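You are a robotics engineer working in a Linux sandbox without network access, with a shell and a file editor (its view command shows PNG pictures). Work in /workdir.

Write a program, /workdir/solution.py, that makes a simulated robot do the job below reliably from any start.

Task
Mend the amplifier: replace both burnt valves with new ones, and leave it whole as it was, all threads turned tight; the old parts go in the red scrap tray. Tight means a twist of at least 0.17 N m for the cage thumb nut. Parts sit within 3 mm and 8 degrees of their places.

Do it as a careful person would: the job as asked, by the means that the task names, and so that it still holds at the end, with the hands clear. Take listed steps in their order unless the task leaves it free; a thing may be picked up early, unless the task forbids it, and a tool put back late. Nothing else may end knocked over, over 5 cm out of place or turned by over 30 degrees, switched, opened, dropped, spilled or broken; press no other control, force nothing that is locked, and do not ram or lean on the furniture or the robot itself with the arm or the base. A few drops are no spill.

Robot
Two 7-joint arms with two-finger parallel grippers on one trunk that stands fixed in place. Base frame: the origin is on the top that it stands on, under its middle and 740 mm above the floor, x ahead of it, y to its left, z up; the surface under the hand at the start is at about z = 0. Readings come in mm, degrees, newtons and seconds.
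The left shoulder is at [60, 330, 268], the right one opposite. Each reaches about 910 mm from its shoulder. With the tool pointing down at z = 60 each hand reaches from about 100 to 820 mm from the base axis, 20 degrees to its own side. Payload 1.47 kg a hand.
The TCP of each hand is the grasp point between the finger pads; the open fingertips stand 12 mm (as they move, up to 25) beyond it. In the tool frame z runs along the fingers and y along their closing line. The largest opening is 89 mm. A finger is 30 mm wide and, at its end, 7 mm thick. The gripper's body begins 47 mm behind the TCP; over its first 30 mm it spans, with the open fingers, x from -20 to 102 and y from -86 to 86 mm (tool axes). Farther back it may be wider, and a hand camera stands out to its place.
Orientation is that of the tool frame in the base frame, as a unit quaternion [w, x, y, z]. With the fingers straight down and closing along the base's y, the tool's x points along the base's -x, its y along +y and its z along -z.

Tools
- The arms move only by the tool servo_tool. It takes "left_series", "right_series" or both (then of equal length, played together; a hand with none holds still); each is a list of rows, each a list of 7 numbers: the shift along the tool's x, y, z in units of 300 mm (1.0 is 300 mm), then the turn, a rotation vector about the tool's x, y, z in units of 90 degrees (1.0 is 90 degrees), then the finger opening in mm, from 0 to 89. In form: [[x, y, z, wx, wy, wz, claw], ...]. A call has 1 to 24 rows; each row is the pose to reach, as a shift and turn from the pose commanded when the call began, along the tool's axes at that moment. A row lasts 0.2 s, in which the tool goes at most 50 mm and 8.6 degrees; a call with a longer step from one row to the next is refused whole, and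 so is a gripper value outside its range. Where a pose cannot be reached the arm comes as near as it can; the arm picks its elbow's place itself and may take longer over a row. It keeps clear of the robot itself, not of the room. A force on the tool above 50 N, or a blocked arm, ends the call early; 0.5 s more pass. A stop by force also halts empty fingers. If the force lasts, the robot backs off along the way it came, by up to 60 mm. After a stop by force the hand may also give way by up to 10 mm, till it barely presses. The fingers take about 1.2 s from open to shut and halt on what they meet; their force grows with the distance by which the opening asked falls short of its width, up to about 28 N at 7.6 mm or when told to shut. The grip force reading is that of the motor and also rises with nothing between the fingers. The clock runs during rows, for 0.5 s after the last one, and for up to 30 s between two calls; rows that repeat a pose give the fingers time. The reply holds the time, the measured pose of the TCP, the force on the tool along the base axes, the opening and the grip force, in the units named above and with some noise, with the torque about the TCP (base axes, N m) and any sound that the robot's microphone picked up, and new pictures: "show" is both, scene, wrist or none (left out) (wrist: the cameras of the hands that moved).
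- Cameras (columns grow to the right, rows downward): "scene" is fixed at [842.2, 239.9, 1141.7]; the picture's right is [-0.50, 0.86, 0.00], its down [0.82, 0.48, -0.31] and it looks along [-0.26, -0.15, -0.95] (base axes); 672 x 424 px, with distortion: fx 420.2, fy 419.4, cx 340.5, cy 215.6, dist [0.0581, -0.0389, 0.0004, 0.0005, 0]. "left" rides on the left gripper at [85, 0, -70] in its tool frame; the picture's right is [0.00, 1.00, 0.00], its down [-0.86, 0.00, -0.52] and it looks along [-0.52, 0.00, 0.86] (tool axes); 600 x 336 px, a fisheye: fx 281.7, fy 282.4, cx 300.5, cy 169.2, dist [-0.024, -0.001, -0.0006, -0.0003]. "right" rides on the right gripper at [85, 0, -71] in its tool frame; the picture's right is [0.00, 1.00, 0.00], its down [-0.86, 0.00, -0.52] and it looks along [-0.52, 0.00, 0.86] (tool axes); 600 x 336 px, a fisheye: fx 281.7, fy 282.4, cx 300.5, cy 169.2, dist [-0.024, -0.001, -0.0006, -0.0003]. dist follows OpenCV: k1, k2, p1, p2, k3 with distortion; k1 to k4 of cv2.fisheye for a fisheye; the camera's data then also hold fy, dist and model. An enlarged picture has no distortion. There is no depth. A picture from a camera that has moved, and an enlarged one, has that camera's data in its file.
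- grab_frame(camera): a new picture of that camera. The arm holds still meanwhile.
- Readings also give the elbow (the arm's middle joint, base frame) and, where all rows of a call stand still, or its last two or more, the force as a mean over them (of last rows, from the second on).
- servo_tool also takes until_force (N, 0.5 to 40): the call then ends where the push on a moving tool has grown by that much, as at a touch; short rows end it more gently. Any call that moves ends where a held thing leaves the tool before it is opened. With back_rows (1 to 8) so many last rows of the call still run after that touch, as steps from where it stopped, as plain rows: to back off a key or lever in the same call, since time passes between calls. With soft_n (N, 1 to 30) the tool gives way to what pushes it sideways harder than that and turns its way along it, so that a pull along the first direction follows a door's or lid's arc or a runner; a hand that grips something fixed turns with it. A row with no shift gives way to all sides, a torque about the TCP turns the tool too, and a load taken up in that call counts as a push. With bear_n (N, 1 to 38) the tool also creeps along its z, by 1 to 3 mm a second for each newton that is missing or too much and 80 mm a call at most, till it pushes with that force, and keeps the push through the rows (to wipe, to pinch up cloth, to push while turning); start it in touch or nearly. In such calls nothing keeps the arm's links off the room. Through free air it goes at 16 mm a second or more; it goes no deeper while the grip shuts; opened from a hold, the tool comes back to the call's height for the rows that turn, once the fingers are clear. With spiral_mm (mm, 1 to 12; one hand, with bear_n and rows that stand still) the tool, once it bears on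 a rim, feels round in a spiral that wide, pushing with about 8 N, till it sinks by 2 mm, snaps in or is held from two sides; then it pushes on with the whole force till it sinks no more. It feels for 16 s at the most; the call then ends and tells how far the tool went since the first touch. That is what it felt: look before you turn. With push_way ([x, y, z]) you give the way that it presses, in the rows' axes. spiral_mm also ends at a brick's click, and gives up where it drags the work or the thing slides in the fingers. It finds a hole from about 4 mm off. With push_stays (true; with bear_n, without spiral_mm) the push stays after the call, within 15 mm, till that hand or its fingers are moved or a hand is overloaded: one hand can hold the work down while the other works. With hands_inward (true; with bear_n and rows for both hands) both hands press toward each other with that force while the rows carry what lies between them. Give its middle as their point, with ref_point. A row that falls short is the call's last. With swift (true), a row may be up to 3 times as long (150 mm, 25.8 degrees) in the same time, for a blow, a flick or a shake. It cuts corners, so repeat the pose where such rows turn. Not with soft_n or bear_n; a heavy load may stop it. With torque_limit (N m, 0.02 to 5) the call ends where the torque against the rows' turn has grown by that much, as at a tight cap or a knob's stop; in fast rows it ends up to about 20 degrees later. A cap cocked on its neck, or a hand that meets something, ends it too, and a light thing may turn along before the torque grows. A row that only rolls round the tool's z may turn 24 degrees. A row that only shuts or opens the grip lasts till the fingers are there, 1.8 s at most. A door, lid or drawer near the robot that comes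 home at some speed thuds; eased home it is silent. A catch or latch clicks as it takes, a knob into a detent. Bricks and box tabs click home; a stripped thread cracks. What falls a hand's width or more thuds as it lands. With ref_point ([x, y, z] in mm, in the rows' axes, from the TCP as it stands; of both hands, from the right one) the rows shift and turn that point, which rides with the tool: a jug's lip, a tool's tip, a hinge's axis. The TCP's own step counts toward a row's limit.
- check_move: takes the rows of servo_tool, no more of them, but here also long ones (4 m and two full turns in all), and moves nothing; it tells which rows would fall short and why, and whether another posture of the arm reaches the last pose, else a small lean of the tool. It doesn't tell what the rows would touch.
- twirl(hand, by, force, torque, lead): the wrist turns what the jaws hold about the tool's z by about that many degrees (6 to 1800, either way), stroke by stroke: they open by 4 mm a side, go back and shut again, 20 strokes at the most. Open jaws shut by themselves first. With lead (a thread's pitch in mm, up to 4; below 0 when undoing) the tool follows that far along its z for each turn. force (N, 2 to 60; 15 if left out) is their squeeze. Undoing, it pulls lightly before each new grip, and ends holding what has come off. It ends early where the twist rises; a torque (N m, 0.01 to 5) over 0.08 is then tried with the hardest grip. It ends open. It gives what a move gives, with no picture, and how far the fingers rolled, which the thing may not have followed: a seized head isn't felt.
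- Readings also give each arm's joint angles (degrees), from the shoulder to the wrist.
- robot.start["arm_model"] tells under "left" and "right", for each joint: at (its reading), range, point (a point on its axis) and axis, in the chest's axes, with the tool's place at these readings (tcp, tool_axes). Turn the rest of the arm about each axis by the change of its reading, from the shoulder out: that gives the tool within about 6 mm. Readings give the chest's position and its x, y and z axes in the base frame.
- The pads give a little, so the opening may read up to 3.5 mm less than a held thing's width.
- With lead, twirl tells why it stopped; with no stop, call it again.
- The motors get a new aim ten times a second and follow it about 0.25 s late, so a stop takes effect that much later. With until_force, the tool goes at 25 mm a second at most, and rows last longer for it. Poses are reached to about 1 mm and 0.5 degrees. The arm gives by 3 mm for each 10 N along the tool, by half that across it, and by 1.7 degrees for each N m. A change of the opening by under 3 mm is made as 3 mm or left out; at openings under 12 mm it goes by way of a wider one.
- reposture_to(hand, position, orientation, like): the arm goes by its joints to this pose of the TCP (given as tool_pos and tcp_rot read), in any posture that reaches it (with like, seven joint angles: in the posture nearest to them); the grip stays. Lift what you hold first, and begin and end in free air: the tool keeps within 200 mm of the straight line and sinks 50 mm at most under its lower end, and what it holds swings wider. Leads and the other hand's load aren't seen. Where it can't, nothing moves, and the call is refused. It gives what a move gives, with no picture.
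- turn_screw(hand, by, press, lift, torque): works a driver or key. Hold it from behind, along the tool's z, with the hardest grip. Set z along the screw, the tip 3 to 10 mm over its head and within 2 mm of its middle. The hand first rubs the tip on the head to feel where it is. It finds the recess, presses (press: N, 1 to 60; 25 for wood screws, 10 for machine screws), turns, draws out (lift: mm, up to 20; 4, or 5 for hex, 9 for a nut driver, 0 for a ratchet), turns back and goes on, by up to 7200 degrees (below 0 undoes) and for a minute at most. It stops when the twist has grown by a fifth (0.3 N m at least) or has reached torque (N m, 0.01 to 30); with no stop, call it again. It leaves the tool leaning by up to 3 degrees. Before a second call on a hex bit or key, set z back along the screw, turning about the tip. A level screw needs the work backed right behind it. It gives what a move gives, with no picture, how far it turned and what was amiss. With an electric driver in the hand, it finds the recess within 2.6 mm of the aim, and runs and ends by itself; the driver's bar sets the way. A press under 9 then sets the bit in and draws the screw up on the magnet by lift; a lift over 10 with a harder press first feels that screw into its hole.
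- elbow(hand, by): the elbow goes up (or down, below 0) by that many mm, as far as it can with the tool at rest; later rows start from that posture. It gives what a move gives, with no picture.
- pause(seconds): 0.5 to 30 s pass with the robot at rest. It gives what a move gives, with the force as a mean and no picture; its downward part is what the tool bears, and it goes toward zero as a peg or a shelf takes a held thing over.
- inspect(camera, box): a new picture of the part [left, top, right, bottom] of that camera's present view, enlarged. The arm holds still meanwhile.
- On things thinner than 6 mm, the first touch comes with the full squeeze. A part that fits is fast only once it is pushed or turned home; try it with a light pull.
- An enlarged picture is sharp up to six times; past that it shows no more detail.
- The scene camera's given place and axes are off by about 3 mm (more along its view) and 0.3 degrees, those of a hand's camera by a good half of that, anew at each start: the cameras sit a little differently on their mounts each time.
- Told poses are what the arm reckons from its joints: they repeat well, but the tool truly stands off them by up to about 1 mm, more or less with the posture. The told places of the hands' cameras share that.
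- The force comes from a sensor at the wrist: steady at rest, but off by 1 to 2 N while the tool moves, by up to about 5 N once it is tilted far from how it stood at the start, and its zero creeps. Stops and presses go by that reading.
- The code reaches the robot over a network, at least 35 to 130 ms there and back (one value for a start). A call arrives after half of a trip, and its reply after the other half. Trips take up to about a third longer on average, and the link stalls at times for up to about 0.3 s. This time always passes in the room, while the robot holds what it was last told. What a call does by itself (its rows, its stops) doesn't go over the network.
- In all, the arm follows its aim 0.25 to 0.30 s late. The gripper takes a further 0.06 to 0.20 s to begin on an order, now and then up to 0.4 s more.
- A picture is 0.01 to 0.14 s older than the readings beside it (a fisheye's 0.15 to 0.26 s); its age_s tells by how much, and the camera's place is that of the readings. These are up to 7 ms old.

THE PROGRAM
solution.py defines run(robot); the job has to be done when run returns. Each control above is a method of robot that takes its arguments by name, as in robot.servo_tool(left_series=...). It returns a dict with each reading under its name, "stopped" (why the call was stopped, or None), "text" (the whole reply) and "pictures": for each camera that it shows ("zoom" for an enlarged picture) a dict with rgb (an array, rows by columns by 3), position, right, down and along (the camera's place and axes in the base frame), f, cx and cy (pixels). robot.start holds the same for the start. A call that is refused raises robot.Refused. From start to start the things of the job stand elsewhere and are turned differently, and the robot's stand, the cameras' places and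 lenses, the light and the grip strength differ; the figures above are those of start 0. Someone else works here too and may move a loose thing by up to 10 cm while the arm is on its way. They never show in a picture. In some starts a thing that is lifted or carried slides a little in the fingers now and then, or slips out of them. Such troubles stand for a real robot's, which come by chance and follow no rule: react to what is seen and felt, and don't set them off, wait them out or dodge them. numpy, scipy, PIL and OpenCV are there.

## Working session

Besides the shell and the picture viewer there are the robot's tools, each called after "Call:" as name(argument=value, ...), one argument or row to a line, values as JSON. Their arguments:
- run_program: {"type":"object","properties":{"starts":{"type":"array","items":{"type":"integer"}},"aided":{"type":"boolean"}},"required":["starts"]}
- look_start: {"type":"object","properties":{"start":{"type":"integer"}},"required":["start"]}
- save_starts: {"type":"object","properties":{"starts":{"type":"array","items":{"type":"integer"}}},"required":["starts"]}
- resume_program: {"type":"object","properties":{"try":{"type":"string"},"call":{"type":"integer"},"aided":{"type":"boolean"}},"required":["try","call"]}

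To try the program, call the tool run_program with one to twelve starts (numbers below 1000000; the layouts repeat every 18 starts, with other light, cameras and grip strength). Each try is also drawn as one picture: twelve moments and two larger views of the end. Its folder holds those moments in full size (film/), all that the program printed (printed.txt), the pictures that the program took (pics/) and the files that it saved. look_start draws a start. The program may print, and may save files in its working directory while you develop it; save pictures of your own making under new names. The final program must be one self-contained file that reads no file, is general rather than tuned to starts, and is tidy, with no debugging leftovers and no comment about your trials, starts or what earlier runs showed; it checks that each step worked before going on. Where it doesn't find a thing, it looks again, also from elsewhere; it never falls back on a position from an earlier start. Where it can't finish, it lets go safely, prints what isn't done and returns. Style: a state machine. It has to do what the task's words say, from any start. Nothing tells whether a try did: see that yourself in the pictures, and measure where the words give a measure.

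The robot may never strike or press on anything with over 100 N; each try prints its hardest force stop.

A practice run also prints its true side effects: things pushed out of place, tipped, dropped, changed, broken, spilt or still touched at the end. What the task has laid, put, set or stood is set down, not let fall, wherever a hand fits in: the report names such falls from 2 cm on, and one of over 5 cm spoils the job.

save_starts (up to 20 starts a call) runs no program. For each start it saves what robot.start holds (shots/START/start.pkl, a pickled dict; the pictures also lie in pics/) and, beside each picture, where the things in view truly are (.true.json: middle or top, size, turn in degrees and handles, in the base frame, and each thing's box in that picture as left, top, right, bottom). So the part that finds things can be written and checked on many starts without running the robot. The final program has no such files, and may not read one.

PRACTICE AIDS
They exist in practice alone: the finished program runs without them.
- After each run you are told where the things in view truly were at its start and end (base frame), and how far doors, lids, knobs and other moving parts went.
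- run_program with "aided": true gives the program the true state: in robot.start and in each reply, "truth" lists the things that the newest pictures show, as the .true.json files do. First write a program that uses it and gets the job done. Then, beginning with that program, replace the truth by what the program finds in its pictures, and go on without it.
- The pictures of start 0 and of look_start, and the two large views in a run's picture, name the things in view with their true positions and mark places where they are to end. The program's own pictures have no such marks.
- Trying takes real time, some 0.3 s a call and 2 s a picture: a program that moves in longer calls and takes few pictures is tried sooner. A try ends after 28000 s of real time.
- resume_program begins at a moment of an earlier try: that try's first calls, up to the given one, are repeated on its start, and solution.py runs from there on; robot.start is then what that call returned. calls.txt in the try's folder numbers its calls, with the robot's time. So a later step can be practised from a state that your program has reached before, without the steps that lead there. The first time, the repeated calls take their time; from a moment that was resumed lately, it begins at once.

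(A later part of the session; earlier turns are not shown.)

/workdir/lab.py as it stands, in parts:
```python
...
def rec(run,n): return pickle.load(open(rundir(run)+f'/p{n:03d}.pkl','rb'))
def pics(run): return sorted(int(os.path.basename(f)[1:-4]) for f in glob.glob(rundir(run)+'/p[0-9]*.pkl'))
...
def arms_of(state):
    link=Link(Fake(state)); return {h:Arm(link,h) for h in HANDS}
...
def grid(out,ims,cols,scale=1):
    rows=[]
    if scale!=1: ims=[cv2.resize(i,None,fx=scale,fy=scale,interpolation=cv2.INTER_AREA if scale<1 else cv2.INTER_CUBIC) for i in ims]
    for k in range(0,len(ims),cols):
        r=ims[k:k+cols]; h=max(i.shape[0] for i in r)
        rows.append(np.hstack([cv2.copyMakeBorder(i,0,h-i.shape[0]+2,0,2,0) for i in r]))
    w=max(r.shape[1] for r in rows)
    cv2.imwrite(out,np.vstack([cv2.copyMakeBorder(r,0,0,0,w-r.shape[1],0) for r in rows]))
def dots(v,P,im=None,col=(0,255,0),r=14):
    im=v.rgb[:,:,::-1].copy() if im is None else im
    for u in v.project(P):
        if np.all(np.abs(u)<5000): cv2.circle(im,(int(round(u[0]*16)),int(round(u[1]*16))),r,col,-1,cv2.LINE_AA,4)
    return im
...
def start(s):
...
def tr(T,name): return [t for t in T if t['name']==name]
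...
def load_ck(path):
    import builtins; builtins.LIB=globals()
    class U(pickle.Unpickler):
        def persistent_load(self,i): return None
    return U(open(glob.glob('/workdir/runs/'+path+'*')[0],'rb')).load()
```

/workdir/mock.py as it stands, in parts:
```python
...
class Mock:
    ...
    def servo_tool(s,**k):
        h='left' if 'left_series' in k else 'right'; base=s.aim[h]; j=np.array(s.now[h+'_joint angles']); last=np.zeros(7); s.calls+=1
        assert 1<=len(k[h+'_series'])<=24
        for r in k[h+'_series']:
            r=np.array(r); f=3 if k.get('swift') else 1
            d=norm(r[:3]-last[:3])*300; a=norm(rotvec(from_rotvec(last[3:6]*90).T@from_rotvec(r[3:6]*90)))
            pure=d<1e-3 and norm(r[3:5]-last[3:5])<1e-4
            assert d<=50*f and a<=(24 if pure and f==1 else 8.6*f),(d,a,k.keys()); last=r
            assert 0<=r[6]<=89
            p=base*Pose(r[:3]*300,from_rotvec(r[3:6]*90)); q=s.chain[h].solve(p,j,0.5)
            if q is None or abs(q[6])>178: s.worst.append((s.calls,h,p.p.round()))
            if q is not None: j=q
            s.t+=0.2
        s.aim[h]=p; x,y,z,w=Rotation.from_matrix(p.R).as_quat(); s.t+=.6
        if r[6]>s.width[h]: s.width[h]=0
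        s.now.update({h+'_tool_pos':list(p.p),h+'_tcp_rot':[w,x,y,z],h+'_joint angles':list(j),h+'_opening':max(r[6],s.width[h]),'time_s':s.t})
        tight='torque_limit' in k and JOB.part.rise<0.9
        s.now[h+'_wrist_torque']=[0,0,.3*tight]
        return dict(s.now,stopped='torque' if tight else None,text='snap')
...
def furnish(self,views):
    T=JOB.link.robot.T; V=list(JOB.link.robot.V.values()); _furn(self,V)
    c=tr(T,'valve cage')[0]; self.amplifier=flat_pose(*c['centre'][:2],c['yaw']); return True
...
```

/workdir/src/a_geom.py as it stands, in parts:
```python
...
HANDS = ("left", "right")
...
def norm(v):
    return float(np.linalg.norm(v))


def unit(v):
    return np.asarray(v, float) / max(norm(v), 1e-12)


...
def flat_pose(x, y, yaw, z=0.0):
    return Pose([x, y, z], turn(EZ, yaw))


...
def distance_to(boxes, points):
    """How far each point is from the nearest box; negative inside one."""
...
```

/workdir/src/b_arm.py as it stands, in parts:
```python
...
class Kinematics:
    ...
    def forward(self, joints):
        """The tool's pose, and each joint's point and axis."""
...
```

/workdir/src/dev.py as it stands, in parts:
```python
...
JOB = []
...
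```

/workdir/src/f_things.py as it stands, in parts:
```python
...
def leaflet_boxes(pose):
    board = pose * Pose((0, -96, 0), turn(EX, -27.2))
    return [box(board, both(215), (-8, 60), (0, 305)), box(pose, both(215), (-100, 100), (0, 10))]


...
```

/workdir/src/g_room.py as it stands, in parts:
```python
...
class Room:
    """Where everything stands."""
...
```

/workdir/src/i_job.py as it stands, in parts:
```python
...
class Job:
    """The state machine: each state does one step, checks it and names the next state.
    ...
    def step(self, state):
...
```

```bash
cd /workdir; ls runs/022_start60 | tr '\n' ' '; echo; ls runs/022_start60/film runs/022_start89/film; sed -n 120,130p runs/022_start60/calls.txt | cut -c1-400; cat lab.py | head -80
```

```text
calls.txt ck_000_survey.pkl ck_010_measure.pkl ck_018_undo_nut.pkl ck_041_park.pkl ck_047_undo_nut.pkl ck_070_park.pkl ck_077_lift_cage.pkl ck_087_park.pkl ck_094_pull_valve.pkl ck_103_scrap.pkl ck_111_check_tray.pkl ck_113_pull_valve.pkl ck_121_scrap.pkl ck_129_check_tray.pkl ck_131_search_block.pkl ck_131_search_seats.pkl ck_141_fetch_standing.pkl ck_157_plug.pkl ck_171_check_seat.pkl ck_172_fetch_standing.pkl ck_187_plug.pkl ck_200_check_seat.pkl ck_201_fetch_part.pkl ck_204_search_near.pkl ck_204_search_seats.pkl ck_214_fetch_part.pkl ck_223_fit_cage.pkl ck_234_check_seat.pkl ck_235_fetch_part.pkl ck_243_fit_nut.pkl ck_252_screw_down.pkl ck_280_check_seat.pkl ck_281_fetch_part.pkl ck_290_fit_nut.pkl ck_300_screw_down.pkl ck_325_check_seat.pkl ck_326_finish.pkl ck_328_report.pkl film film.png p004.pkl p007.pkl p009.pkl p010.pkl p012.pkl p014.pkl p016.pkl p018.pkl p020.pkl p042.pkl p049.pkl p072.pkl p079.pkl p089.pkl p096.pkl p104.pkl p106.pkl p113.pkl p115.pkl p122.pkl p124.pkl p131.pkl p135.pkl p137.pkl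 p139.pkl p141.pkl p144.pkl p146.pkl p148.pkl p160.pkl p163.pkl p172.pkl p175.pkl p177.pkl p179.pkl p189.pkl p192.pkl p201.pkl p204.pkl p207.pkl p209.pkl p212.pkl p214.pkl p216.pkl p225.pkl p235.pkl p237.pkl p247.pkl p248.pkl p281.pkl p283.pkl p294.pkl p295.pkl p326.pkl pics printed.txt solution.py start.pkl trace.txt 
runs/022_start60/film:
00_0s.png
01_23s.png
02_50s.png
03_95s.png
04_128s.png
05_163s.png
06_206s.png
07_262s.png
08_325s.png
09_432s.png
10_537s.png
11_645s.png

runs/022_start89/film:
00_0s.png
01_23s.png
02_69s.png
03_104s.png
04_132s.png
05_167s.png
06_245s.png
07_310s.png
08_409s.png
09_509s.png
10_703s.png
11_824s.png
120 260.3 s servo_tool
121 261.8 s servo_tool
122 261.9 s inspect
123 265.9 s servo_tool
124 265.9 s inspect
125 270.9 s servo_tool
126 271.9 s servo_tool
127 273.7 s servo_tool
128 275.0 s servo_tool
129 276.2 s servo_tool
130 279.4 s servo_tool
import glob,pickle,sys,json,time,os
def use(*names):
    g=globals()
    for n in names: exec(compile(open(f'/workdir/src/{n}.py').read(),n,'exec'),g)
use(*[os.path.basename(f)[:-3] for f in sorted(glob.glob('/workdir/src/[a-z]_*.py'))])
MODEL=pickle.load(open('/workdir/shots/0/start.pkl','rb'))['arm_model']
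def rundir(run): return sorted(glob.glob(f'/workdir/runs/{run}*'))[0]
def rec(run,n): return pickle.load(open(rundir(run)+f'/p{n:03d}.pkl','rb'))
def pics(run): return sorted(int(os.path.basename(f)[1:-4]) for f in glob.glob(rundir(run)+'/p[0-9]*.pkl'))
class Fake:
    def __init__(s,state): s.start=dict(state); s.start.setdefault('arm_model',MODEL)
def arms_of(state):
    link=Link(Fake(state)); return {h:Arm(link,h) for h in HANDS}
def mkview(pic,cam,state):
    arms=arms_of(state); own=arms.get(cam)
    v=View(pic,own.pose if own else None,[b for a in arms.values() for b in a.shape(with_camera=a is not own)]); v.cam=cam
    return v
GREY={}
def view(run,n):
    d=rec(run,n); v=mkview(d['pic'],d['camera'],d['state'])
    if run not in GREY:
        try: GREY[run]={c:w.grey for c,w in start(run)[1].items()}
        except Exception: GREY[run]={c:np.full(3,130.) for c in ('scene','left','right')}
    v.grey=GREY[run][d['camera']]; return v
def truth(run,n): return rec(run,n)['state'].get('truth',[])
def ortho(v,A,z,xr,yr,res=0.25,tick=10):
    xs=np.arange(xr[0],xr[1],res); ys=np.arange(yr[1],yr[0],-res)
    X,Y=np.meshgrid(xs,ys); P=A(np.stack([X,Y,np.full_like(X,z)],-1))
    im=sample(v.rgb,v.project(P))[:,:,::-1].copy()
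    for x in range(int(math.ceil(xr[0]/tick))*tick,int(xr[1]),tick):
        u=int((x-xr[0])/res); cv2.line(im,(u,0),(u,6),(0,255,0),1)
        if x%(2*tick)==0: cv2.putText(im,str(x),(u-10,18),0,.35,(0,255,0),1)
    for y in range(int(math.ceil(yr[0]/tick))*tick,int(yr[1]),tick):
        u=int((yr[1]-y)/res); cv2.line(im,(0,u),(6,u),(0,255,0),1)
        if y%(2*tick)==0: cv2.putText(im,str(y),(8,u+4),0,.35,(0,255,0),1)
    return im
def grid(out,ims,cols,scale=1):
    rows=[]
    if scale!=1: ims=[cv2.resize(i,None,fx=scale,fy=scale,interpolation=cv2.INTER_AREA if scale<1 else cv2.INTER_CUBIC) for i in ims]
    for k in range(0,len(ims),cols):
        r=ims[k:k+cols]; h=max(i.shape[0] for i in r)
        rows.append(np.hstack([cv2.copyMakeBorder(i,0,h-i.shape[0]+2,0,2,0) for i in r]))
    w=max(r.shape[1] for r in rows)
    cv2.imwrite(out,np.vstack([cv2.copyMakeBorder(r,0,0,0,w-r.shape[1],0) for r in rows]))
def dots(v,P,im=None,col=(0,255,0),r=14):
    im=v.rgb[:,:,::-1].copy() if im is None else im
    for u in v.project(P):
        if np.all(np.abs(u)<5000): cv2.circle(im,(int(round(u[0]*16)),int(round(u[1]*16))),r,col,-1,cv2.LINE_AA,4)
    return im
def draw(v,outline,pose,im=None,col=(0,255,0),screens=()):
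    P=pose(outline(pose.inverse()(v.pose.p))[:,:3])
    return dots(v,P[~hidden_by(list(screens)+v.screens,v.pose.p,P)],im,col)
def wire(v,boxes,im=None,col=(0,255,255)):
    im=v.rgb[:,:,::-1].copy() if im is None else im
    for pose,lo,hi in boxes:
        for ax in range(3):
            o=[k for k in range(3) if k!=ax]
            for a in (lo,hi):
                for b in (lo,hi):
                    P=np.zeros((12,3)); P[:,ax]=np.linspace(lo[ax],hi[ax],12); P[:,o[0]]=a[o[0]]; P[:,o[1]]=b[o[1]]
                    P=pose(P); P=P[(P-v.pose.p)@v.pose.R[:,2]>5]
                    if len(P)>1: cv2.polylines(im,[np.clip(v.project(P),-5000,5000).astype(np.int32)],False,col,1,cv2.LINE_AA)
    return im
def start(s):
    d=pickle.load(open(f'/workdir/shots/{s}/start.pkl' if isinstance(s,int) else rundir(s)+'/start.pkl','rb'))
    V={c:mkview(p,c,d) for c,p in d['pictures'].items()}
    for v in V.values(): v.grey=v.table_grey()
    if not isinstance(s,int): return d,V,d.get('truth')
    T=[]
    for c in V:
        for t in json.load(open(f'/workdir/shots/{s}/pics/000_{c}.true.json'))['things']:
            if not any(u['name']==t['name'] and u.get('centre')==t.get('centre') for u in T): T.append(t)
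    return d,V,T
def tr(T,name): return [t for t in T if t['name']==name]
RUNS=['011_start22','011_start30']+[f'012_start{s}' for s in (49,52,53,50,46,43,38,42)]
def load_ck(path):
    import builtins; builtins.LIB=globals()
    class U(pickle.Unpickler):
        def persistent_load(self,i): return None
    return U(open(glob.glob('/workdir/runs/'+path+'*')[0],'rb')).load()
```

```bash
cd /workdir; cat > t24.py <<'EOF'
from lab import *
for run,ns in (('022_start60',(122,124,131)),('022_start89',None),('013_start3',None)):
    for n in ns or [n for n in pics(run) if 120<n<150]:
        s=rec(run,n)['state']
        for h in HANDS:
            if max(abs(np.array(s[h+'_tool_pos'])-(420,380 if h=='left' else -380,360)))>10: print(run,n,h,s[h+'_tool_pos'],s[h+'_joint angles'],s[h+'_elbow'])
for ck in ('022_start60/ck_129','022_start89/ck_132'):
    job,st=load_ck(ck); L=job.link.latest
    print(ck,L['left_tool_pos'],L['left_joint angles'],L['left_elbow']); print(job.left.chain.forward(job.left.joints)[1].round())
    r=job.room
    for n in ('amplifier','tray','block','leaflet'): print(n,getattr(r,n).p.round(),round(getattr(r,n).yaw))
EOF
python3 t24.py
```

```text
022_start60 122 left [580.8, 36.4, 247.9] [52.8, 28.0, -31.5, 80.1, 14.4, 75.9, -61.3] [189.1, 205.1, 505.9]
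022_start60 124 left [592.4, 371.4, 238.1] [42.2, 18.4, -53.4, 100.3, 15.9, 69.2, -11.2] [178.9, 279.1, 535.9]
022_start60 131 left [592.5, 371.1, 237.5] [42.0, 18.1, -53.1, 100.6, 15.6, 68.7, -11.1] [178.0, 280.0, 536.9]
022_start89 125 left [651.4, 141.6, 248.0] [17.6, 30.6, 0.0, 71.9, 0.3, 77.7, -70.7] [245.0, 270.9, 494.2]
022_start89 127 left [653.4, 446.7, 237.8] [5.0, 28.2, -21.9, 79.3, 10.7, 74.6, -6.5] [241.9, 334.0, 502.9]
022_start89 134 left [654.1, 446.7, 236.0] [4.6, 28.2, -21.2, 79.5, 10.2, 74.1, -6.0] [242.9, 334.1, 503.0]
022_start89 138 right [622.4, -91.9, 310.5] [31.8, 29.7, -14.1, 63.9, 7.4, 87.1, -81.1] [227.9, -241.1, 497.1]
022_start89 140 right [644.7, -170.2, 156.2] [46.9, 36.9, -42.3, 87.3, 26.8, 66.0, 69.9] [227.1, -203.0, 478.9]
022_start89 142 right [616.2, -89.2, 157.0] [31.1, 30.1, -9.8, 88.1, 5.8, 62.2, -89.6] [229.1, -238.8, 494.9]
022_start89 144 right [649.7, -186.3, 191.8] [22.2, 28.8, -11.2, 84.5, 6.1, 67.3, -99.3] [236.0, -269.2, 500.0]
022_start89 146 right [678.5, -86.1, 169.3] [29.0, 43.7, -12.6, 64.5, 9.4, 72.7, -76.4] [274.9, -223.9, 444.9]
022_start89 148 right [662.2, -49.8, 169.3] [44.9, 47.5, -34.9, 64.2, 26.2, 75.3, 59.4] [255.0, -178.0, 433.9]
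013_start3 125 left [593.7, 390.7, 238.2] [16.4, 13.6, -25.5, 99.7, 6.1, 68.0, -4.3] [177.1, 319.0, 542.0]
013_start3 128 right [604.8, -203.6, 310.8] [37.4, 18.4, -30.1, 82.4, 9.2, 81.7, -92.7] [184.2, -269.1, 531.9]
013_start3 130 right [619.7, -282.3, 156.5] [51.3, 34.0, -56.8, 99.6, 31.2, 63.9, 65.7] [212.0, -210.8, 495.0]
013_start3 132 right [606.9, -197.9, 157.2] [36.1, 23.3, -25.9, 100.9, 11.4, 58.3, -93.2] [202.0, -255.0, 518.0]
013_start3 134 right [622.2, -299.0, 192.0] [27.1, 21.5, -27.9, 97.8, 10.8, 63.2, -103.2] [204.9, -282.9, 524.2]
013_start3 136 right [497.7, -514.1, 170.0] [18.1, 6.0, -41.8, 121.7, 4.8, 53.7, -75.8] [137.2, -342.2, 555.0]
013_start3 138 right [511.0, -476.3, 169.5] [36.0, 7.9, -55.5, 121.6, 7.8, 54.1, 66.6] [142.0, -324.0, 554.0]
013_start3 140 right [465.6, -497.8, 169.6] [26.9, -3.0, -48.9, 129.4, -2.8, 52.3, -70.0] [94.9, -357.1, 561.9]
013_start3 142 right [478.9, -460.7, 169.2] [21.1, -2.2, -38.0, 129.1, -2.1, 52.6, 74.2] [100.0, -349.0, 562.0]
013_start3 144 right [820.9, -406.9, 163.6] [-3.3, 58.1, -6.2, 44.2, 6.1, 62.9, -73.7] [336.1, -351.0, 379.1]
013_start3 146 right [822.5, -367.0, 163.6] [7.8, 59.2, -25.1, 45.4, 23.4, 63.8, 64.1] [336.0, -315.1, 377.1]
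013_start3 148 right [539.1, -202.4, 169.2] [18.9, 8.5, -4.1, 116.7, 0.5, 54.8, -72.7] [151.1, -302.9, 550.0]
022_start60/ck_129 [658.1, 441.6, 71.1] [-20.1, 59.7, -16.2, 67.0, 64.7, 95.8, -135.8] [316.1, 439.8, 372.9]
[[ 60. 330. 268.]
 [ 60. 330. 268.]
 [298. 417. 416.]
 [317. 439. 372.]
 [585. 622. 240.]
 [585. 622. 240.]
 [644. 571. 144.]]
amplifier [579.  63.   0.] 98
tray [615. 373.  -0.] 96
block [ 601. -259.   -0.] 87
leaflet [216.  30.   0.] 103
022_start89/ck_132 [695.0, 526.2, 65.5] [-40.3, 65.6, 9.3, 59.2, 53.5, 81.6, -123.8] [284.8, 510.0, 341.9]
[[ 60. 330. 268.]
 [ 60. 330. 268.]
 [264. 503. 389.]
 [285. 510. 342.]
 [559. 688. 213.]
 [559. 688. 213.]
 [644. 650. 132.]]
amplifier [650. 167.   0.] 92
tray [676. 451.  -0.] 98
block [ 630. -131.   -0.] 90
leaflet [276. 234.   0.] 97
```

View /workdir/runs/022_start60/film/07_262s.png

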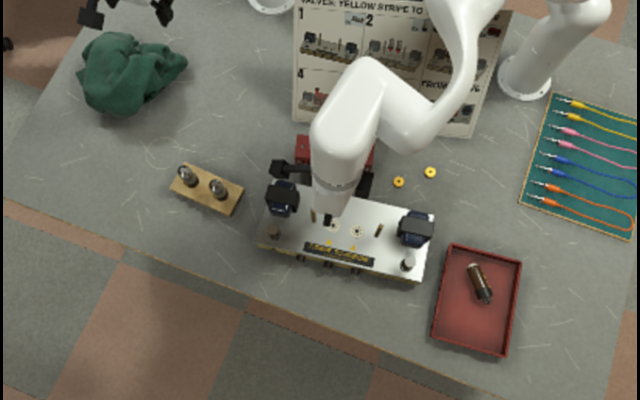

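View /workdir/runs/022_start60/film.png

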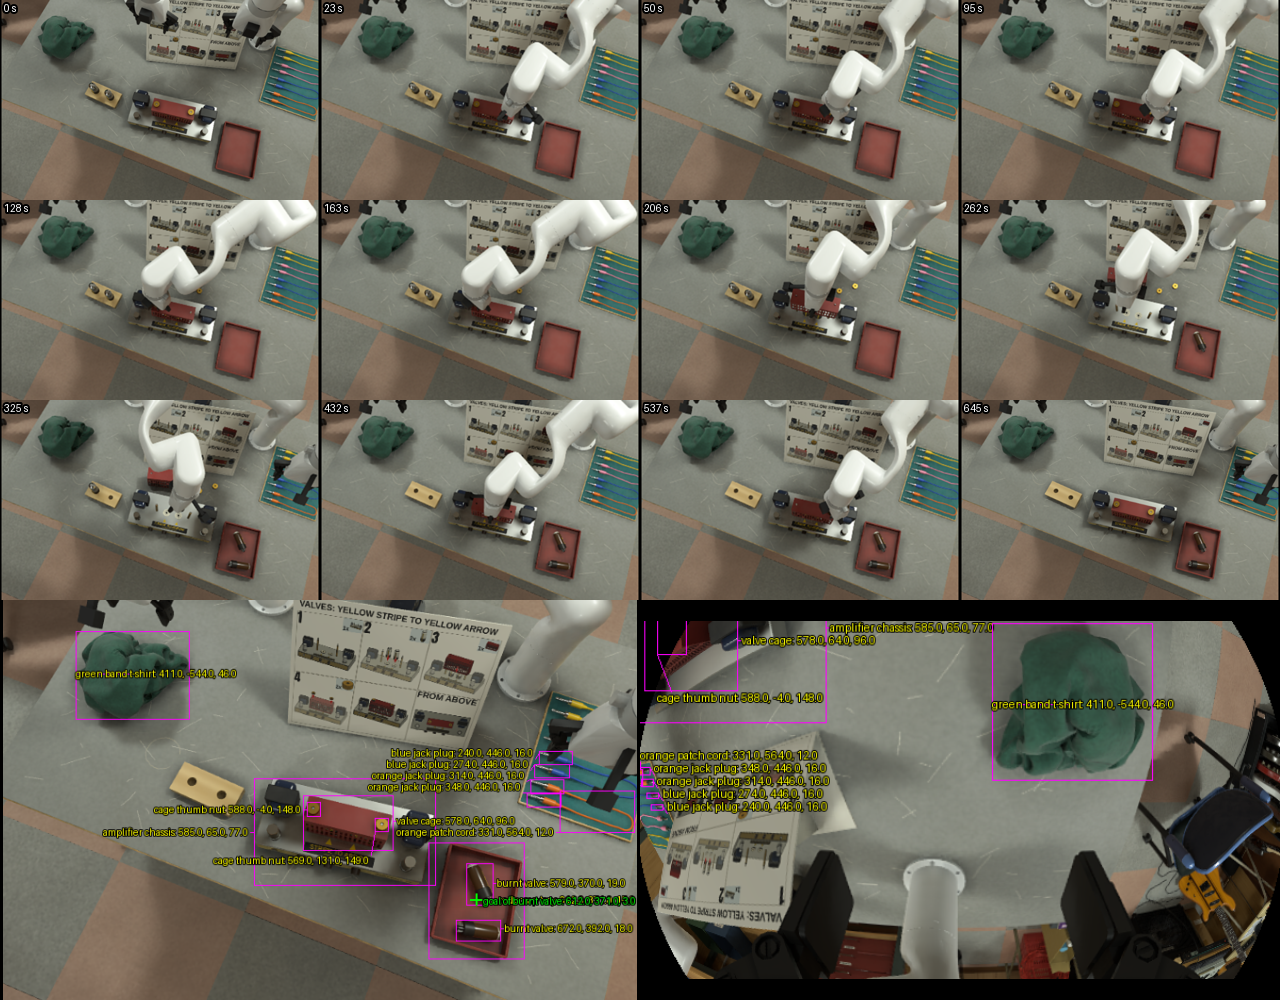

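```bash
cd /workdir; cat > t24.py <<'EOF'
from lab import *
import re
rows=[]
for d in sorted(glob.glob('runs/0[12]*')):
    if not os.path.exists(d+'/trace.txt'): continue
    lean={int(m.group(1)):l for l in open(d+'/trace.txt') if (m:=re.match(r'#(\d+)',l)) and 'leant' in l}
    S={}
    for f in glob.glob(d+'/p[0-9]*.pkl'):
        n=int(os.path.basename(f)[1:-4]); S[n-1]=pickle.load(open(f,'rb'))['state']
    for f in glob.glob(d+'/ck_[0-9]*.pkl'):
        try: job,_=load_ck(f[5:]); S[job.link.n]=job.link.latest
        except Exception: pass
    for n,s in sorted(S.items()):
        for h in HANDS:
            j=s[h+'_joint angles']
            if j[1]>48: rows.append((j[1],d[5:],n,h,j,s[h+'_elbow'],s[h+'_tool_pos'],'LEANT' if n in lean else '', 'next' if n+2 in lean or n+1 in lean else ''))
for r in sorted(rows): print(*r[1:])
EOF
python3 t24.py; python3 -c "
import pickle; m=pickle.load(open('shots/0/start.pkl','rb'))['arm_model']['left']; print(m)"
```

```text
018_start85 264 right [49.6, 49.2, -34.6, 61.4, 26.1, 76.5, 100.0] [245.0, -159.1, 427.0] [636.6, 9.4, 167.7]  
018_start85 265 right [49.6, 49.2, -34.6, 61.4, 26.1, 76.5, 100.0] [245.0, -159.1, 427.0] [636.6, 9.4, 167.7]  
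018_start85 295 left [-28.4, 50.7, 76.2, 80.9, -48.9, 85.1, -44.9] [291.0, 397.2, 444.0] [627.4, 134.8, 220.3]  
016_start70 55 right [39.3, 51.6, -38.8, 72.3, 28.8, 74.6, 83.7] [278.0, -193.8, 418.1] [662.1, -173.9, 89.8]  
016_start70 64 right [39.2, 52.0, -37.5, 74.1, 28.6, 72.1, 83.7] [278.8, -193.0, 416.1] [658.9, -173.3, 71.9]  
022_start89 163 right [22.9, 53.3, -5.8, 47.5, 4.7, 79.0, -73.3] [307.0, -231.1, 401.1] [711.4, -89.3, 167.3]  
022_start89 373 left [58.7, 55.5, -82.5, 82.0, 55.1, 88.2, 133.3] [232.1, 147.2, 428.1] [648.1, 234.6, 216.5]  
022_start89 374 left [58.7, 55.5, -82.5, 82.0, 55.1, 88.2, 133.3] [232.1, 147.2, 428.1] [648.1, 234.6, 216.5]  
022_start89 165 right [35.2, 56.4, -27.6, 45.6, 22.6, 82.0, 63.7] [294.8, -195.1, 391.0] [696.0, -52.3, 167.1]  
022_start89 166 right [35.2, 56.4, -27.6, 45.6, 22.6, 82.0, 63.7] [294.8, -195.1, 391.0] [696.0, -52.3, 167.1]  
022_start89 417 left [61.0, 57.2, -75.7, 68.9, 54.2, 89.5, 147.8] [227.0, 133.0, 416.1] [651.8, 99.5, 215.2]  
022_start89 418 left [61.0, 57.2, -75.7, 68.9, 54.2, 89.5, 147.8] [227.0, 133.0, 416.1] [651.8, 99.5, 215.2]  
013_start3 143 right [-3.3, 58.1, -6.2, 44.2, 6.1, 62.9, -73.7] [336.1, -351.0, 379.1] [820.9, -406.9, 163.6]  next
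022_start89 386 left [59.6, 58.2, -76.7, 66.7, 55.8, 91.7, 161.0] [232.9, 136.2, 412.1] [653.5, 99.5, 218.6]  
022_start89 387 left [59.6, 58.2, -76.7, 66.7, 55.8, 91.7, 161.0] [232.9, 136.2, 412.1] [653.5, 99.5, 218.6]  
022_start89 342 left [58.8, 58.7, -86.0, 81.1, 58.4, 91.1, 157.9] [235.9, 141.0, 417.1] [648.5, 233.9, 217.9]  
022_start89 343 left [58.8, 58.7, -86.0, 81.1, 58.4, 91.1, 157.9] [235.9, 141.0, 417.1] [648.5, 233.9, 217.9]  
013_start3 145 right [7.8, 59.2, -25.1, 45.4, 23.4, 63.8, 64.1] [336.0, -315.1, 377.1] [822.5, -367.0, 163.6] LEANT next
022_start89 162 right [29.1, 59.2, -21.1, 50.2, 19.1, 73.4, 11.0] [311.0, -212.0, 376.1] [720.3, -96.7, 99.8]  
019_start85 168 right [17.7, 59.6, -23.8, 52.9, 20.8, 86.9, 94.5] [330.0, -266.1, 375.1] [684.3, -254.5, 73.7]  
022_start60 129 left [-20.1, 59.7, -16.2, 67.0, 64.7, 95.8, -135.8] [316.1, 439.8, 372.9] [658.1, 441.6, 71.1] LEANT next
022_start89 348 left [59.8, 60.7, -83.4, 85.5, 60.5, 86.1, 156.9] [234.9, 133.0, 406.0] [649.8, 235.4, 177.3]  
022_start89 392 left [62.2, 61.1, -76.4, 72.4, 58.5, 86.8, 158.6] [228.0, 122.0, 399.0] [654.3, 98.8, 176.0]  
019_start85 159 right [16.3, 61.5, -24.0, 46.5, 21.2, 91.7, 95.7] [335.1, -271.8, 366.0] [688.7, -254.5, 90.1] LEANT 
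016_start67 50 right [23.5, 64.6, -39.8, 49.8, 34.5, 91.3, 90.0] [331.9, -248.1, 357.1] [686.3, -253.7, 72.8]  
022_start89 132 left [-40.3, 65.6, 9.3, 59.2, 53.5, 81.6, -123.8] [284.8, 510.0, 341.9] [695.0, 526.2, 65.5] LEANT 
016_start67 41 right [21.8, 65.7, -40.8, 44.3, 35.4, 95.0, 91.2] [335.8, -256.1, 352.2] [691.8, -253.7, 90.6] LEANT 
022_start89 177 right [19.9, 67.9, -7.4, 36.0, 10.8, 83.9, -77.8] [336.0, -237.1, 330.0] [709.1, -108.9, 69.3]  
022_start89 179 right [19.9, 68.0, -7.5, 35.9, 10.8, 84.0, -77.8] [336.0, -237.1, 330.0] [709.1, -108.9, 69.9]  
022_start89 168 right [23.5, 69.7, -22.3, 31.3, 24.3, 88.4, -81.1] [335.1, -232.1, 324.0] [711.9, -110.3, 88.4]  
{'at': [68.69, -52.75, -36.16, 125.84, -28.5, 99.57, -140.39], 'range': [[-175.0, 175.0], [-116.0, 118.0], [-175.0, 175.0], [-3.0, 181.0], [-175.0, 175.0], [-95.0, 178.0], [-175.0, 175.0]], 'point': [[60.0, 330.0, 0.0], [60.0, 330.0, 0.0], [-24.8, 547.3, 177.4], [13.4, 534.6, 211.1], [288.2, 354.7, 335.4], [288.2, 354.7, 335.4], [346.8, 306.3, 238.4]], 'axis': [[0.0, 0.0, -1.0], [0.9316, 0.3635, 0.0], [0.2893, -0.7415, -0.6053], [0.6223, 0.6262, -0.4697], [-0.759, 0.6294, -0.1665], [0.6382, 0.7699, 0.0009], [-0.0008, -0.0005, 1.0]], 'slides': [False, False, False, False, False, False, False], 'tcp': [346.9, 306.3, 88.6], 'tool_axes': [[-1.0, 0.0009, -0.0008], [0.0009, 1.0, 0.0005], [0.0008, 0.0005, -1.0]]}
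```

```bash
cd /workdir; cat > t25.py <<'EOF'
from lab import *
for ck in ('013_start3/ck_14','019_start85/ck_15','016_start67/ck_03','022_start60/ck_129','022_start89/ck_132'):
    try: job,st=load_ck(ck)
    except Exception as e: print(ck,e); continue
    r=job.room; print(ck,'leaflet',r.leaflet.p.round(),round(r.leaflet.yaw),'top corners',r.leaflet([(215,40,265),(-215,40,265)]).round().tolist())
ims=[]
for n in (0,5,9,12):
    d,V,T=start(n); v=V['scene']; arms=arms_of(d); im=v.rgb[:,:,::-1].copy()
    for a in arms.values():
        P=a.chain.forward(a.joints)[1]; im=dots(v,np.vstack([np.linspace(P[i],P[i+1],8) for i in range(6)]),im)
    ims.append(im)
grid('v/a.png',ims,2)
EOF
python3 t25.py
```

```text
013_start3/ck_14 list index out of range
019_start85/ck_15 leaflet [216.   0.   0.] 82 top corners [[206.0, 218.0, 265.0], [146.0, -207.0, 265.0]]
016_start67/ck_03 leaflet [216.   0.   0.] 82 top corners [[206.0, 218.0, 265.0], [146.0, -207.0, 265.0]]
022_start60/ck_129 leaflet [216.  30.   0.] 103 top corners [[129.0, 230.0, 265.0], [225.0, -188.0, 265.0]]
022_start89/ck_132 leaflet [276. 234.   0.] 97 top corners [[210.0, 443.0, 265.0], [263.0, 16.0, 265.0]]
```

View /workdir/v/a.png

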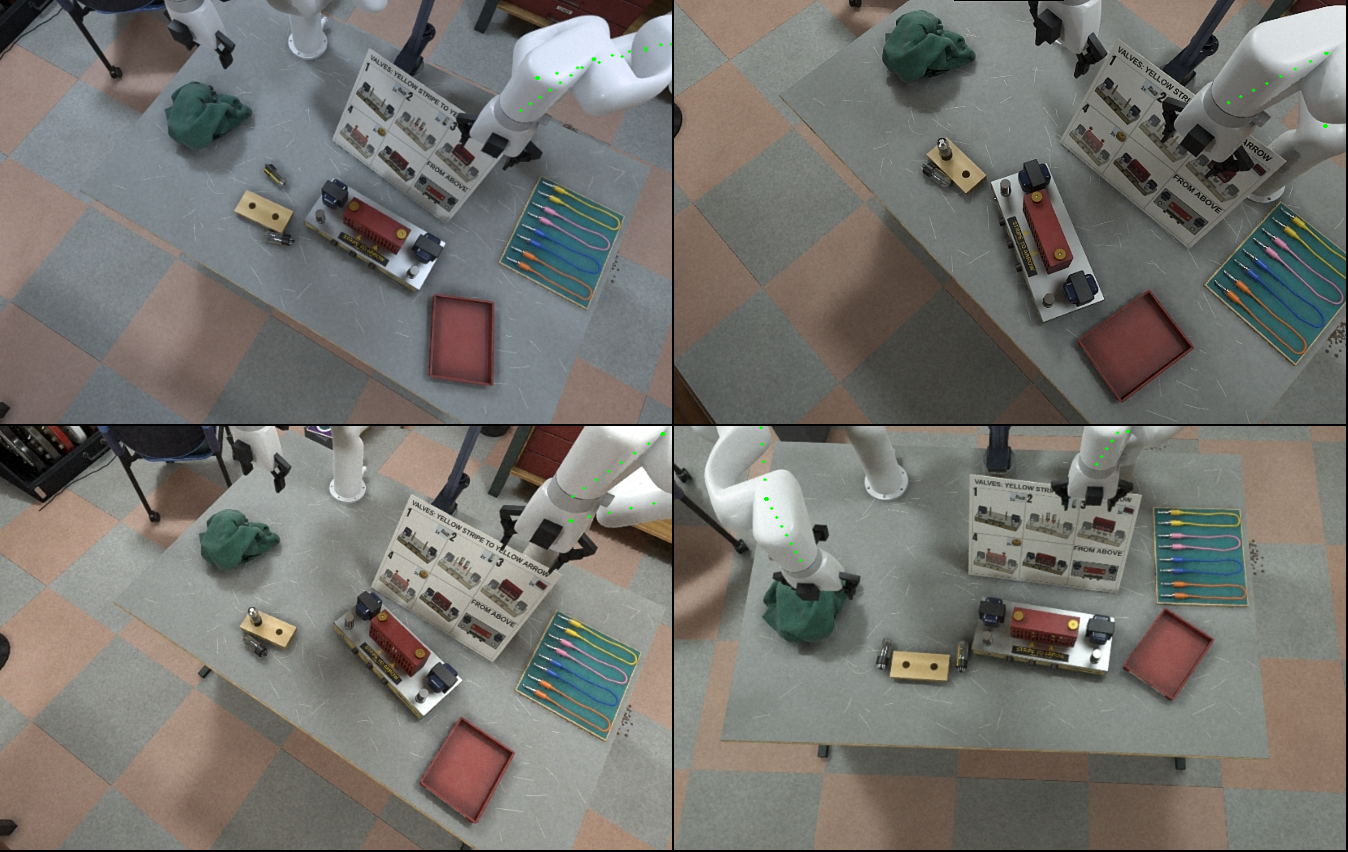

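```bash
cd /workdir; cat > t25.py <<'EOF'
from lab import *
d,V,T=start(3); print([ (t['name'],t.get('centre'),t['yaw']) for t in T if 'leaf' in t['name'] or 'card' in t['name']], {t['name'] for t in T})
room=Room(); room.furnish(list(V.values())); L3=room.leaflet; print(L3.p,L3.yaw)
arms=arms_of(d)
ev=[('right',[16.3,61.5,-24,46.5,21,91,95],flat_pose(216,0,82),'4N'),('right',[17.7,59.6,-24,52,21,91,95],flat_pose(216,0,82),'no'),
('right',[21.8,65.7,-40.8,44,35,95,91],flat_pose(216,0,82),'16N'),('right',[23.5,64.6,-39.8,49,34,91,90],flat_pose(216,0,82),'no'),
('left',[-20.1,59.7,-16,67,64,95,0],flat_pose(216,30,103),'24N'),('left',[-40.3,65.6,9,59,53,81,0],flat_pose(276,234,97),'31N'),
('right',[7.8,59.2,-25,45,23,63,0],L3,'13N'),('right',[-3.3,58.1,-6,44,6,63,0],L3,'no'),
('left',[62.2,61.1,-76.4,72.4,58.5,86.8,158.6],flat_pose(276,234,97),'no (moved)')]
for h,j,L,w in ev:
    _,P,A=arms[h].chain.forward(np.array(j,float))
    s=unit(P[2]-P[1]); a=A[1]; t=np.cross(s,a)
    E=L(np.array([(x,40,265) for x in np.linspace(-215,215,9)]))-P[1]
    C=np.c_[E@s,E@a,E@t]
    print(h,w,'a',a.round(2),'t',t.round(2),[c.round().astype(int).tolist() for c in C if norm(c[1:])<190])
EOF
python3 t25.py
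```

```text
[('amplifier leaflet', [217.0, -18.0, 133.0], 86.0)] {'burnt valve', 'valve cage', 'cage thumb nut', 'amplifier chassis', 'amplifier leaflet', 'new valve', 'red scrap tray'}
[216. -12.   0.] 85.0
right 4N a [-0.28  0.96  0.  ] t [-0.46 -0.13  0.88] [[102, 94, -58], [121, 143, -69]]
right no a [-0.3   0.95  0.  ] t [-0.48 -0.15  0.86] [[102, 91, -63], [122, 139, -75]]
right 16N a [-0.37  0.93  0.  ] t [-0.38 -0.15  0.91] [[113, 82, -54], [138, 129, -65]]
right no a [-0.4   0.92  0.  ] t [-0.39 -0.17  0.9 ] [[114, 78, -57], [140, 124, -70], [165, 170, -82]]
left 24N a [-0.34  0.94  0.  ] t [-0.47 -0.17  0.86] [[19, -170, -14], [25, -117, -18]]
left 31N a [-0.65  0.76  0.  ] t [-0.31 -0.27  0.91] [[89, -146, -43], [116, -101, -56], [143, -56, -68], [169, -11, -80]]
right 13N a [-0.14  0.99  0.  ] t [-0.51 -0.07  0.86] [[94, 93, -59], [104, 146, -65]]
right no a [0.06 1.   0.  ] t [-0.53  0.03  0.85] [[76, 113, -50], [77, 166, -51]]
left no (moved) a [0.88 0.47 0.  ] t [-0.23  0.43  0.88] [[325, 32, -182], [281, 52, -158], [237, 71, -134], [193, 90, -110], [149, 109, -85], [105, 128, -61], [61, 147, -37], [17, 166, -12], [-27, 185, 12]]
```

```bash
cd /workdir; python3 - <<'EOF'
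from lab import *
ims=[cv2.imread(f) for f in ('runs/022_start60/film/04_128s.png','runs/022_start60/film/08_325s.png','runs/022_start89/film/04_132s.png','runs/022_start89/film/09_509s.png')]
grid('v/a.png',ims,2)
EOF
```

```text
(no output)
```

View /workdir/v/a.png

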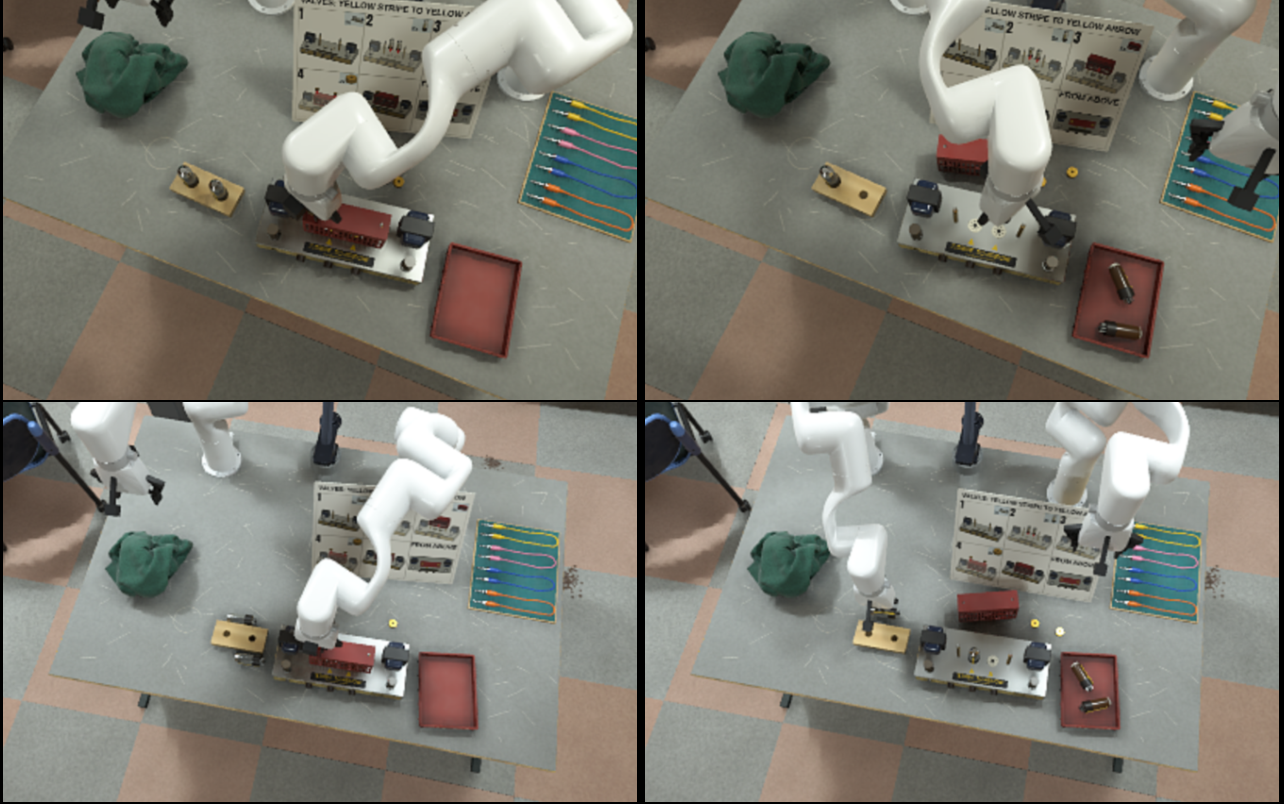

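```bash
cd /workdir
cat mocks.sh; nproc; cat > m7.py <<'EOF'
"""mock with upper-arm gap statistics"""
import mock
from mock import *
def gap(chain,side,j,boxes):
    _,P,A=chain.forward(j); s=unit(P[2]-P[1]); a=A[1]*(-1 if side=='left' else 1)
    k=[P[1]+75*a,P[1]+70*a+130*s,P[2]]
    return distance_to(boxes,np.vstack([np.linspace(k[0],k[1],5),np.linspace(k[1],k[2],5)])).min()
_s=Mock.servo_tool; LOG={}
def servo(s,**k):
    r=_s(s,**k); h='left' if 'left_series' in k else 'right'; room=mock.JOB.room
    if room.leaflet:
        j=np.array(s.now[h+'_joint angles']); g=gap(s.chain[h],h,j,leaflet_boxes(room.leaflet)); key=(h[0],STATE[0])
        if g<LOG.get(key,(999,))[0]: LOG[key]=(round(g),j[:3].round().astype(int).tolist(),s.aim[h].p.round().astype(int).tolist())
    return r
Mock.servo_tool=servo; STATE=['']
for n in [int(a) for a in sys.argv[1:]]:
    np.random.seed(n); mock.FLIP=1 if n<18 else -1; robot=Mock(n); mock.JOB=job=Job(robot); state='survey'; LOG.clear()
    while state and not job.setbacks: STATE[0]=state; state=job.step(state)
    print(n,'FAIL' if job.setbacks else '',job.room.leaflet.p[:2].round(),round(job.room.leaflet.yaw),*[f'{k[0]}:{k[1]} {v}'.replace(', ',',') for k,v in LOG.items() if v[0]<80],flush=True)
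EOF
export OMP_NUM_THREADS=1; (seq 0 17 | xargs -P $(nproc) -n 3 python3 m7.py) 2>&1 | sort -n | cut -c1-500
```

```text
#!/bin/bash
cd /workdir; python3 mock.py $(seq 0 17) > m_a.txt 2>&1 & 
cd /workdir; python3 mock.py $(seq 18 35) > m_b.txt 2>&1; wait
cat m_a.txt m_b.txt | grep -v "is mended" | grep -v "OK.*report \[\]$" | cut -c1-250; echo "ok: $(cat m_a.txt m_b.txt | grep -c 'OK.*report \[\]$')"; grep -h "set_aside\|<" m_a.txt m_b.txt | cut -c1-90
2
0  [264. 144.] 79
The amplifier is mended.
The amplifier is mended.
The amplifier is mended.
The amplifier is mended.
The amplifier is mended.
The amplifier is mended.
The amplifier is mended.
The amplifier is mended.
The amplifier is mended.
The amplifier is mended.
The amplifier is mended.
The amplifier is mended.
The amplifier is mended.
The amplifier is mended.
The amplifier is mended.
The amplifier is mended.
The amplifier is mended.
The amplifier is mended.
1  [276.  30.] 94 l:scrap (77,[-29,32,14],[683,430,76])
2  [210. -24.] 91 r:search_block (59,[-4,12,4],[581,-335,192]) r:fetch_standing (63,[0,17,11],[583,-237,141]) r:plug (61,[-2,-22,-5],[420,-380,360]) r:roll_away (62,[-1,4,-4],[492,-367,104]) r:find_again (58,[-5,2,-4],[511,-403,169]) r:pick_up (57,[-6,18,-1],[521,-385,30]) r:hand_over (58,[-5,2,1],[509,-201,317])
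3  [216. -12.] 85 r:search_block (58,[-2,19,6],[620,-299,192]) r:fetch_standing (57,[-3,21,10],[608,-277,141]) r:roll_away (73,[12,15,-2],[524,-224,63]) r:find_again (77,[16,0,-3],[494,-226,169]) r:pick_up (77,[16,13,4],[501,-195,92]) r:hand_over (62,[2,-22,-8],[420,-380,360])
4  [276. -72.] 91
5  [234. 114.] 91 l:undo_nut (79,[0,23,24],[593,130,175]) l:scrap (79,[1,8,-6],[570,377,238]) l:check_tray (71,[-6,8,1],[570,377,238]) l:search_block (70,[-7,-22,-1],[420,380,360]) l:fetch_part (76,[-2,-3,-2],[422,354,68]) l:screw_down (72,[-5,24,30],[593,130,175])
6  [216.  30.] 103 l:measure (49,[6,16,17],[572,135,216]) l:undo_nut (47,[3,19,21],[570,131,173]) l:park (58,[16,-1,-7],[434,270,71]) l:lift_cage (67,[24,23,3],[579,64,195]) l:pull_valve (60,[18,27,14],[583,38,191]) l:scrap (40,[-28,35,2],[548,382,50]) l:check_tray (45,[-2,11,-2],[586,365,238]) l:search_block (46,[0,-22,-6],[420,380,360]) l:fetch_part (52,[10,7,-1],[434,270,28]) l:fit_cage (70,[27,26,0],[579,64,153]) l:fit_nut (66,[23,15,-2],[570,131,218]) l:screw_down (45,[-1,19,25],[570,131,17
7  [222.  96.] 91 l:undo_nut (77,[8,31,27],[585,35,175]) l:park (76,[12,38,1],[638,198,26]) l:scrap (71,[3,2,-13],[534,410,238]) l:check_tray (60,[-6,2,-4],[534,410,238]) l:search_block (61,[-5,-22,-2],[420,380,360]) l:pick_up (79,[10,-23,-14],[420,380,360]) l:screw_down (70,[3,32,34],[585,35,175]) l:finish (73,[5,-22,-10],[420,380,360])
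8  [162.   6.] 88 l:measure (47,[9,-7,13],[457,162,215]) l:undo_nut (54,[17,-3,6],[457,164,171]) l:park (42,[1,-34,-1],[326,330,128]) l:lift_cage (60,[23,0,8],[456,96,195]) l:pull_valve (54,[17,3,16],[456,70,191]) l:scrap (39,[-20,16,-12],[503,409,76]) l:check_tray (38,[-15,2,6],[534,404,238]) l:search_block (38,[-13,-22,4],[420,380,360]) r:search_block (53,[0,5,1],[546,-318,191]) r:fetch_standing (53,[0,9,4],[545,-296,141]) r:pick_up (61,[17,40,4],[644,-177,92]) r:hand_over (54,[4,-22,-10],[420
9  [264. 162.] 85
10  [228. 126.] 91 l:measure (79,[5,7,17],[524,145,216]) l:scrap (43,[-27,17,-12],[488,452,65]) l:check_tray (50,[-19,-5,7],[498,422,238]) l:search_block (72,[-1,-22,-6],[420,380,360])
11  [216.  24.] 73
12  [270. 150.] 85
13  [216.   0.] 82 l:scrap (70,[-30,24,-6],[545,466,65]) r:search_block (66,[-2,17,6],[608,-299,192]) r:roll_away (74,[11,45,-3],[697,-227,55]) r:find_again (66,[-3,33,10],[680,-278,169]) r:pick_up (75,[11,42,3],[623,-151,105]) r:hand_over (65,[-4,2,1],[510,-198,320])
14  [264. 108.] 91 l:scrap (79,[-24,23,-4],[570,433,65])
15  [216.  72.] 94 l:measure (55,[2,31,19],[654,164,215]) l:undo_nut (47,[-5,34,28],[653,161,175]) l:park (66,[12,16,1],[518,222,58]) l:lift_cage (75,[21,37,1],[647,93,135]) l:pull_valve (69,[16,37,13],[645,67,191]) l:scrap (55,[2,8,-13],[563,416,238]) l:check_tray (46,[-6,8,-4],[563,416,238]) l:search_block (46,[-5,-22,-2],[420,380,360]) l:hand_over (75,[20,11,7],[512,-64,326]) l:plug (77,[26,40,-2],[645,67,116]) l:fetch_part (71,[16,20,-3],[518,222,28]) l:fit_cage (75,[22,37,0],[647,93,135]) l
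16  [228.  48.] 100 l:measure (51,[6,15,18],[566,128,216]) l:undo_nut (48,[3,16,21],[564,125,215]) l:park (53,[8,39,2],[662,234,44]) l:lift_cage (65,[18,26,11],[591,62,195]) l:pull_valve (72,[23,30,6],[601,38,191]) l:scrap (50,[6,1,-12],[533,382,238]) l:check_tray (46,[1,1,-8],[533,382,238]) l:search_block (44,[0,-22,-6],[420,380,360]) l:hand_over (70,[22,11,5],[512,-64,326]) l:roll_away (59,[13,-23,-16],[420,380,360]) l:fetch_part (54,[9,36,1],[662,234,77]) l:fit_cage (76,[27,28,0],[591,62,153]
17  [282. 234.] 97
```

```bash
cd /workdir; cat > t24.py <<'EOF'
from lab import *
import re
LEAF={}
rows=[]
for d in sorted(glob.glob('runs/0[12]*')):
    if not os.path.exists(d+'/trace.txt'): continue
    n0=int(d.split('start')[1])%18
    if n0 not in LEAF:
        s0,V,T=start(n0); t=tr(T,'amplifier leaflet')[0]; LEAF[n0]=flat_pose(*t['centre'][:2],t['yaw']); arms=arms_of(s0)
    lean={int(m.group(1)):l for l in open(d+'/trace.txt') if (m:=re.match(r'#(\d+)',l)) and 'leant' in l}
    S={}
    for f in glob.glob(d+'/p[0-9]*.pkl'):
        n=int(os.path.basename(f)[1:-4]); S[n-1]=pickle.load(open(f,'rb'))['state']
    for f in glob.glob(d+'/ck_[0-9]*.pkl'):
        try: job,_=load_ck(f[5:]); S[job.link.n]=job.link.latest
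        except Exception: pass
    seen=set()
    for n,s in sorted(S.items()):
        for h in HANDS:
            j=np.array(s[h+'_joint angles']); _,P,A=arms[h].chain.forward(j)
            u=unit(P[2]-P[1]); a=A[1]*(-1 if h=='left' else 1); t=np.cross(u,A[1])
            E=LEAF[n0](np.array([(x,40,265) for x in np.linspace(-215,215,87)]))-P[1]
            C=np.c_[E@u,E@a,E@t]; k=np.vstack([np.linspace((0,75,0),(130,70,0),20),np.linspace((130,70,0),(293,0,0),20)])
            D=np.linalg.norm(C[:,None]-k,axis=-1).min(1); key=(h,tuple((j[:2]/4).round()))
            if D.min()<72 and (key not in seen or n in lean):
                seen.add(key); rows.append((D.min().round(),d[5:],n,h[0],j[:3].round(),C[D.argmin()].round(),'LEANT' if n in lean else ''))
for r in sorted(rows,key=lambda r:r[0]): print(*r)
print({k:(v.p[:2].tolist(),round(v.yaw)) for k,v in LEAF.items()})
EOF
python3 t24.py
```

```text
47.0 022_start60 129 l [-20.  60. -16.] [ 23. 119. -17.] LEANT
58.0 016_start67 41 r [ 22.  66. -41.] [119.  78. -57.] LEANT
60.0 016_start67 50 r [ 24.  65. -40.] [120.  74. -60.] 
63.0 013_start3 143 r [-3. 58. -6.] [ 80. 106. -53.] 
63.0 013_start3 145 r [  8.  59. -25.] [ 97.  86. -61.] LEANT
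63.0 022_start60 8 l [ -6.  21. -14.] [ 17. 108. -54.] 
64.0 022_start89 132 l [-40.  66.   9.] [127.  88. -61.] LEANT
65.0 019_start85 159 r [ 16.  62. -24.] [108.  90. -62.] LEANT
72.0 016_start70 7 l [-15.  21.  -1.] [ 22. 104. -65.] 
{4: ([281.0, -77.0], 92), 12: ([274.0, 146.0], 84), 2: ([213.0, -21.0], 93), 6: ([221.0, 31.0], 105), 7: ([226.0, 91.0], 92), 10: ([231.0, 126.0], 93), 13: ([220.0, 0.0], 83), 14: ([269.0, 104.0], 92), 16: ([234.0, 44.0], 101), 17: ([278.0, 229.0], 96), 3: ([217.0, -18.0], 86), 0: ([263.0, 140.0], 81)}
```

```bash
cd /workdir; grep -ho "heard[^;]\{0,40\}\|.\{0,80\}snap.\{0,60\}" runs/*/trace.txt | sed 's/[0-9]//g' | sort | uniq -c | sort -rn | head -20 | cut -c1-220; grep -h "grip_force\|op 28" runs/*/trace.txt | grep -o "op 28[.0-9]*/[0-9.]*" | cut -d/ -f2 | cut -d. -f1 | sort -n | uniq -c | tr '\n' ' '
```

```text
      9 heard: pop
      1 spiral_mm= the left tool went since the first touch: [., -., -.] heard: snap stopped in row  (left hand): it sank and bears again, or i
      1 .] F[-.,.,.] T[.,.,.] op ./. j . bear_n= heard: snap hardest press of base, trunk or arm so far:  N
      1 .] F[-.,.,.] T[.,.,-.] op ./. j . bear_n= heard: snap hardest press of base, trunk or arm so far:  N
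      1 .,.,.] F[-.,.,.] T[.,.,-.] op ./. j . heard: snap
      1  spiral_mm= the right tool went since the first touch: [., ., -.] heard: snap stopped in row  (right hand): it sank and bears again, or 
      1  spiral_mm= the left tool went since the first touch: [., -., -.] heard: snap stopped in row  (left hand): it sank and bears again, or i
    200 27     149 28 
```

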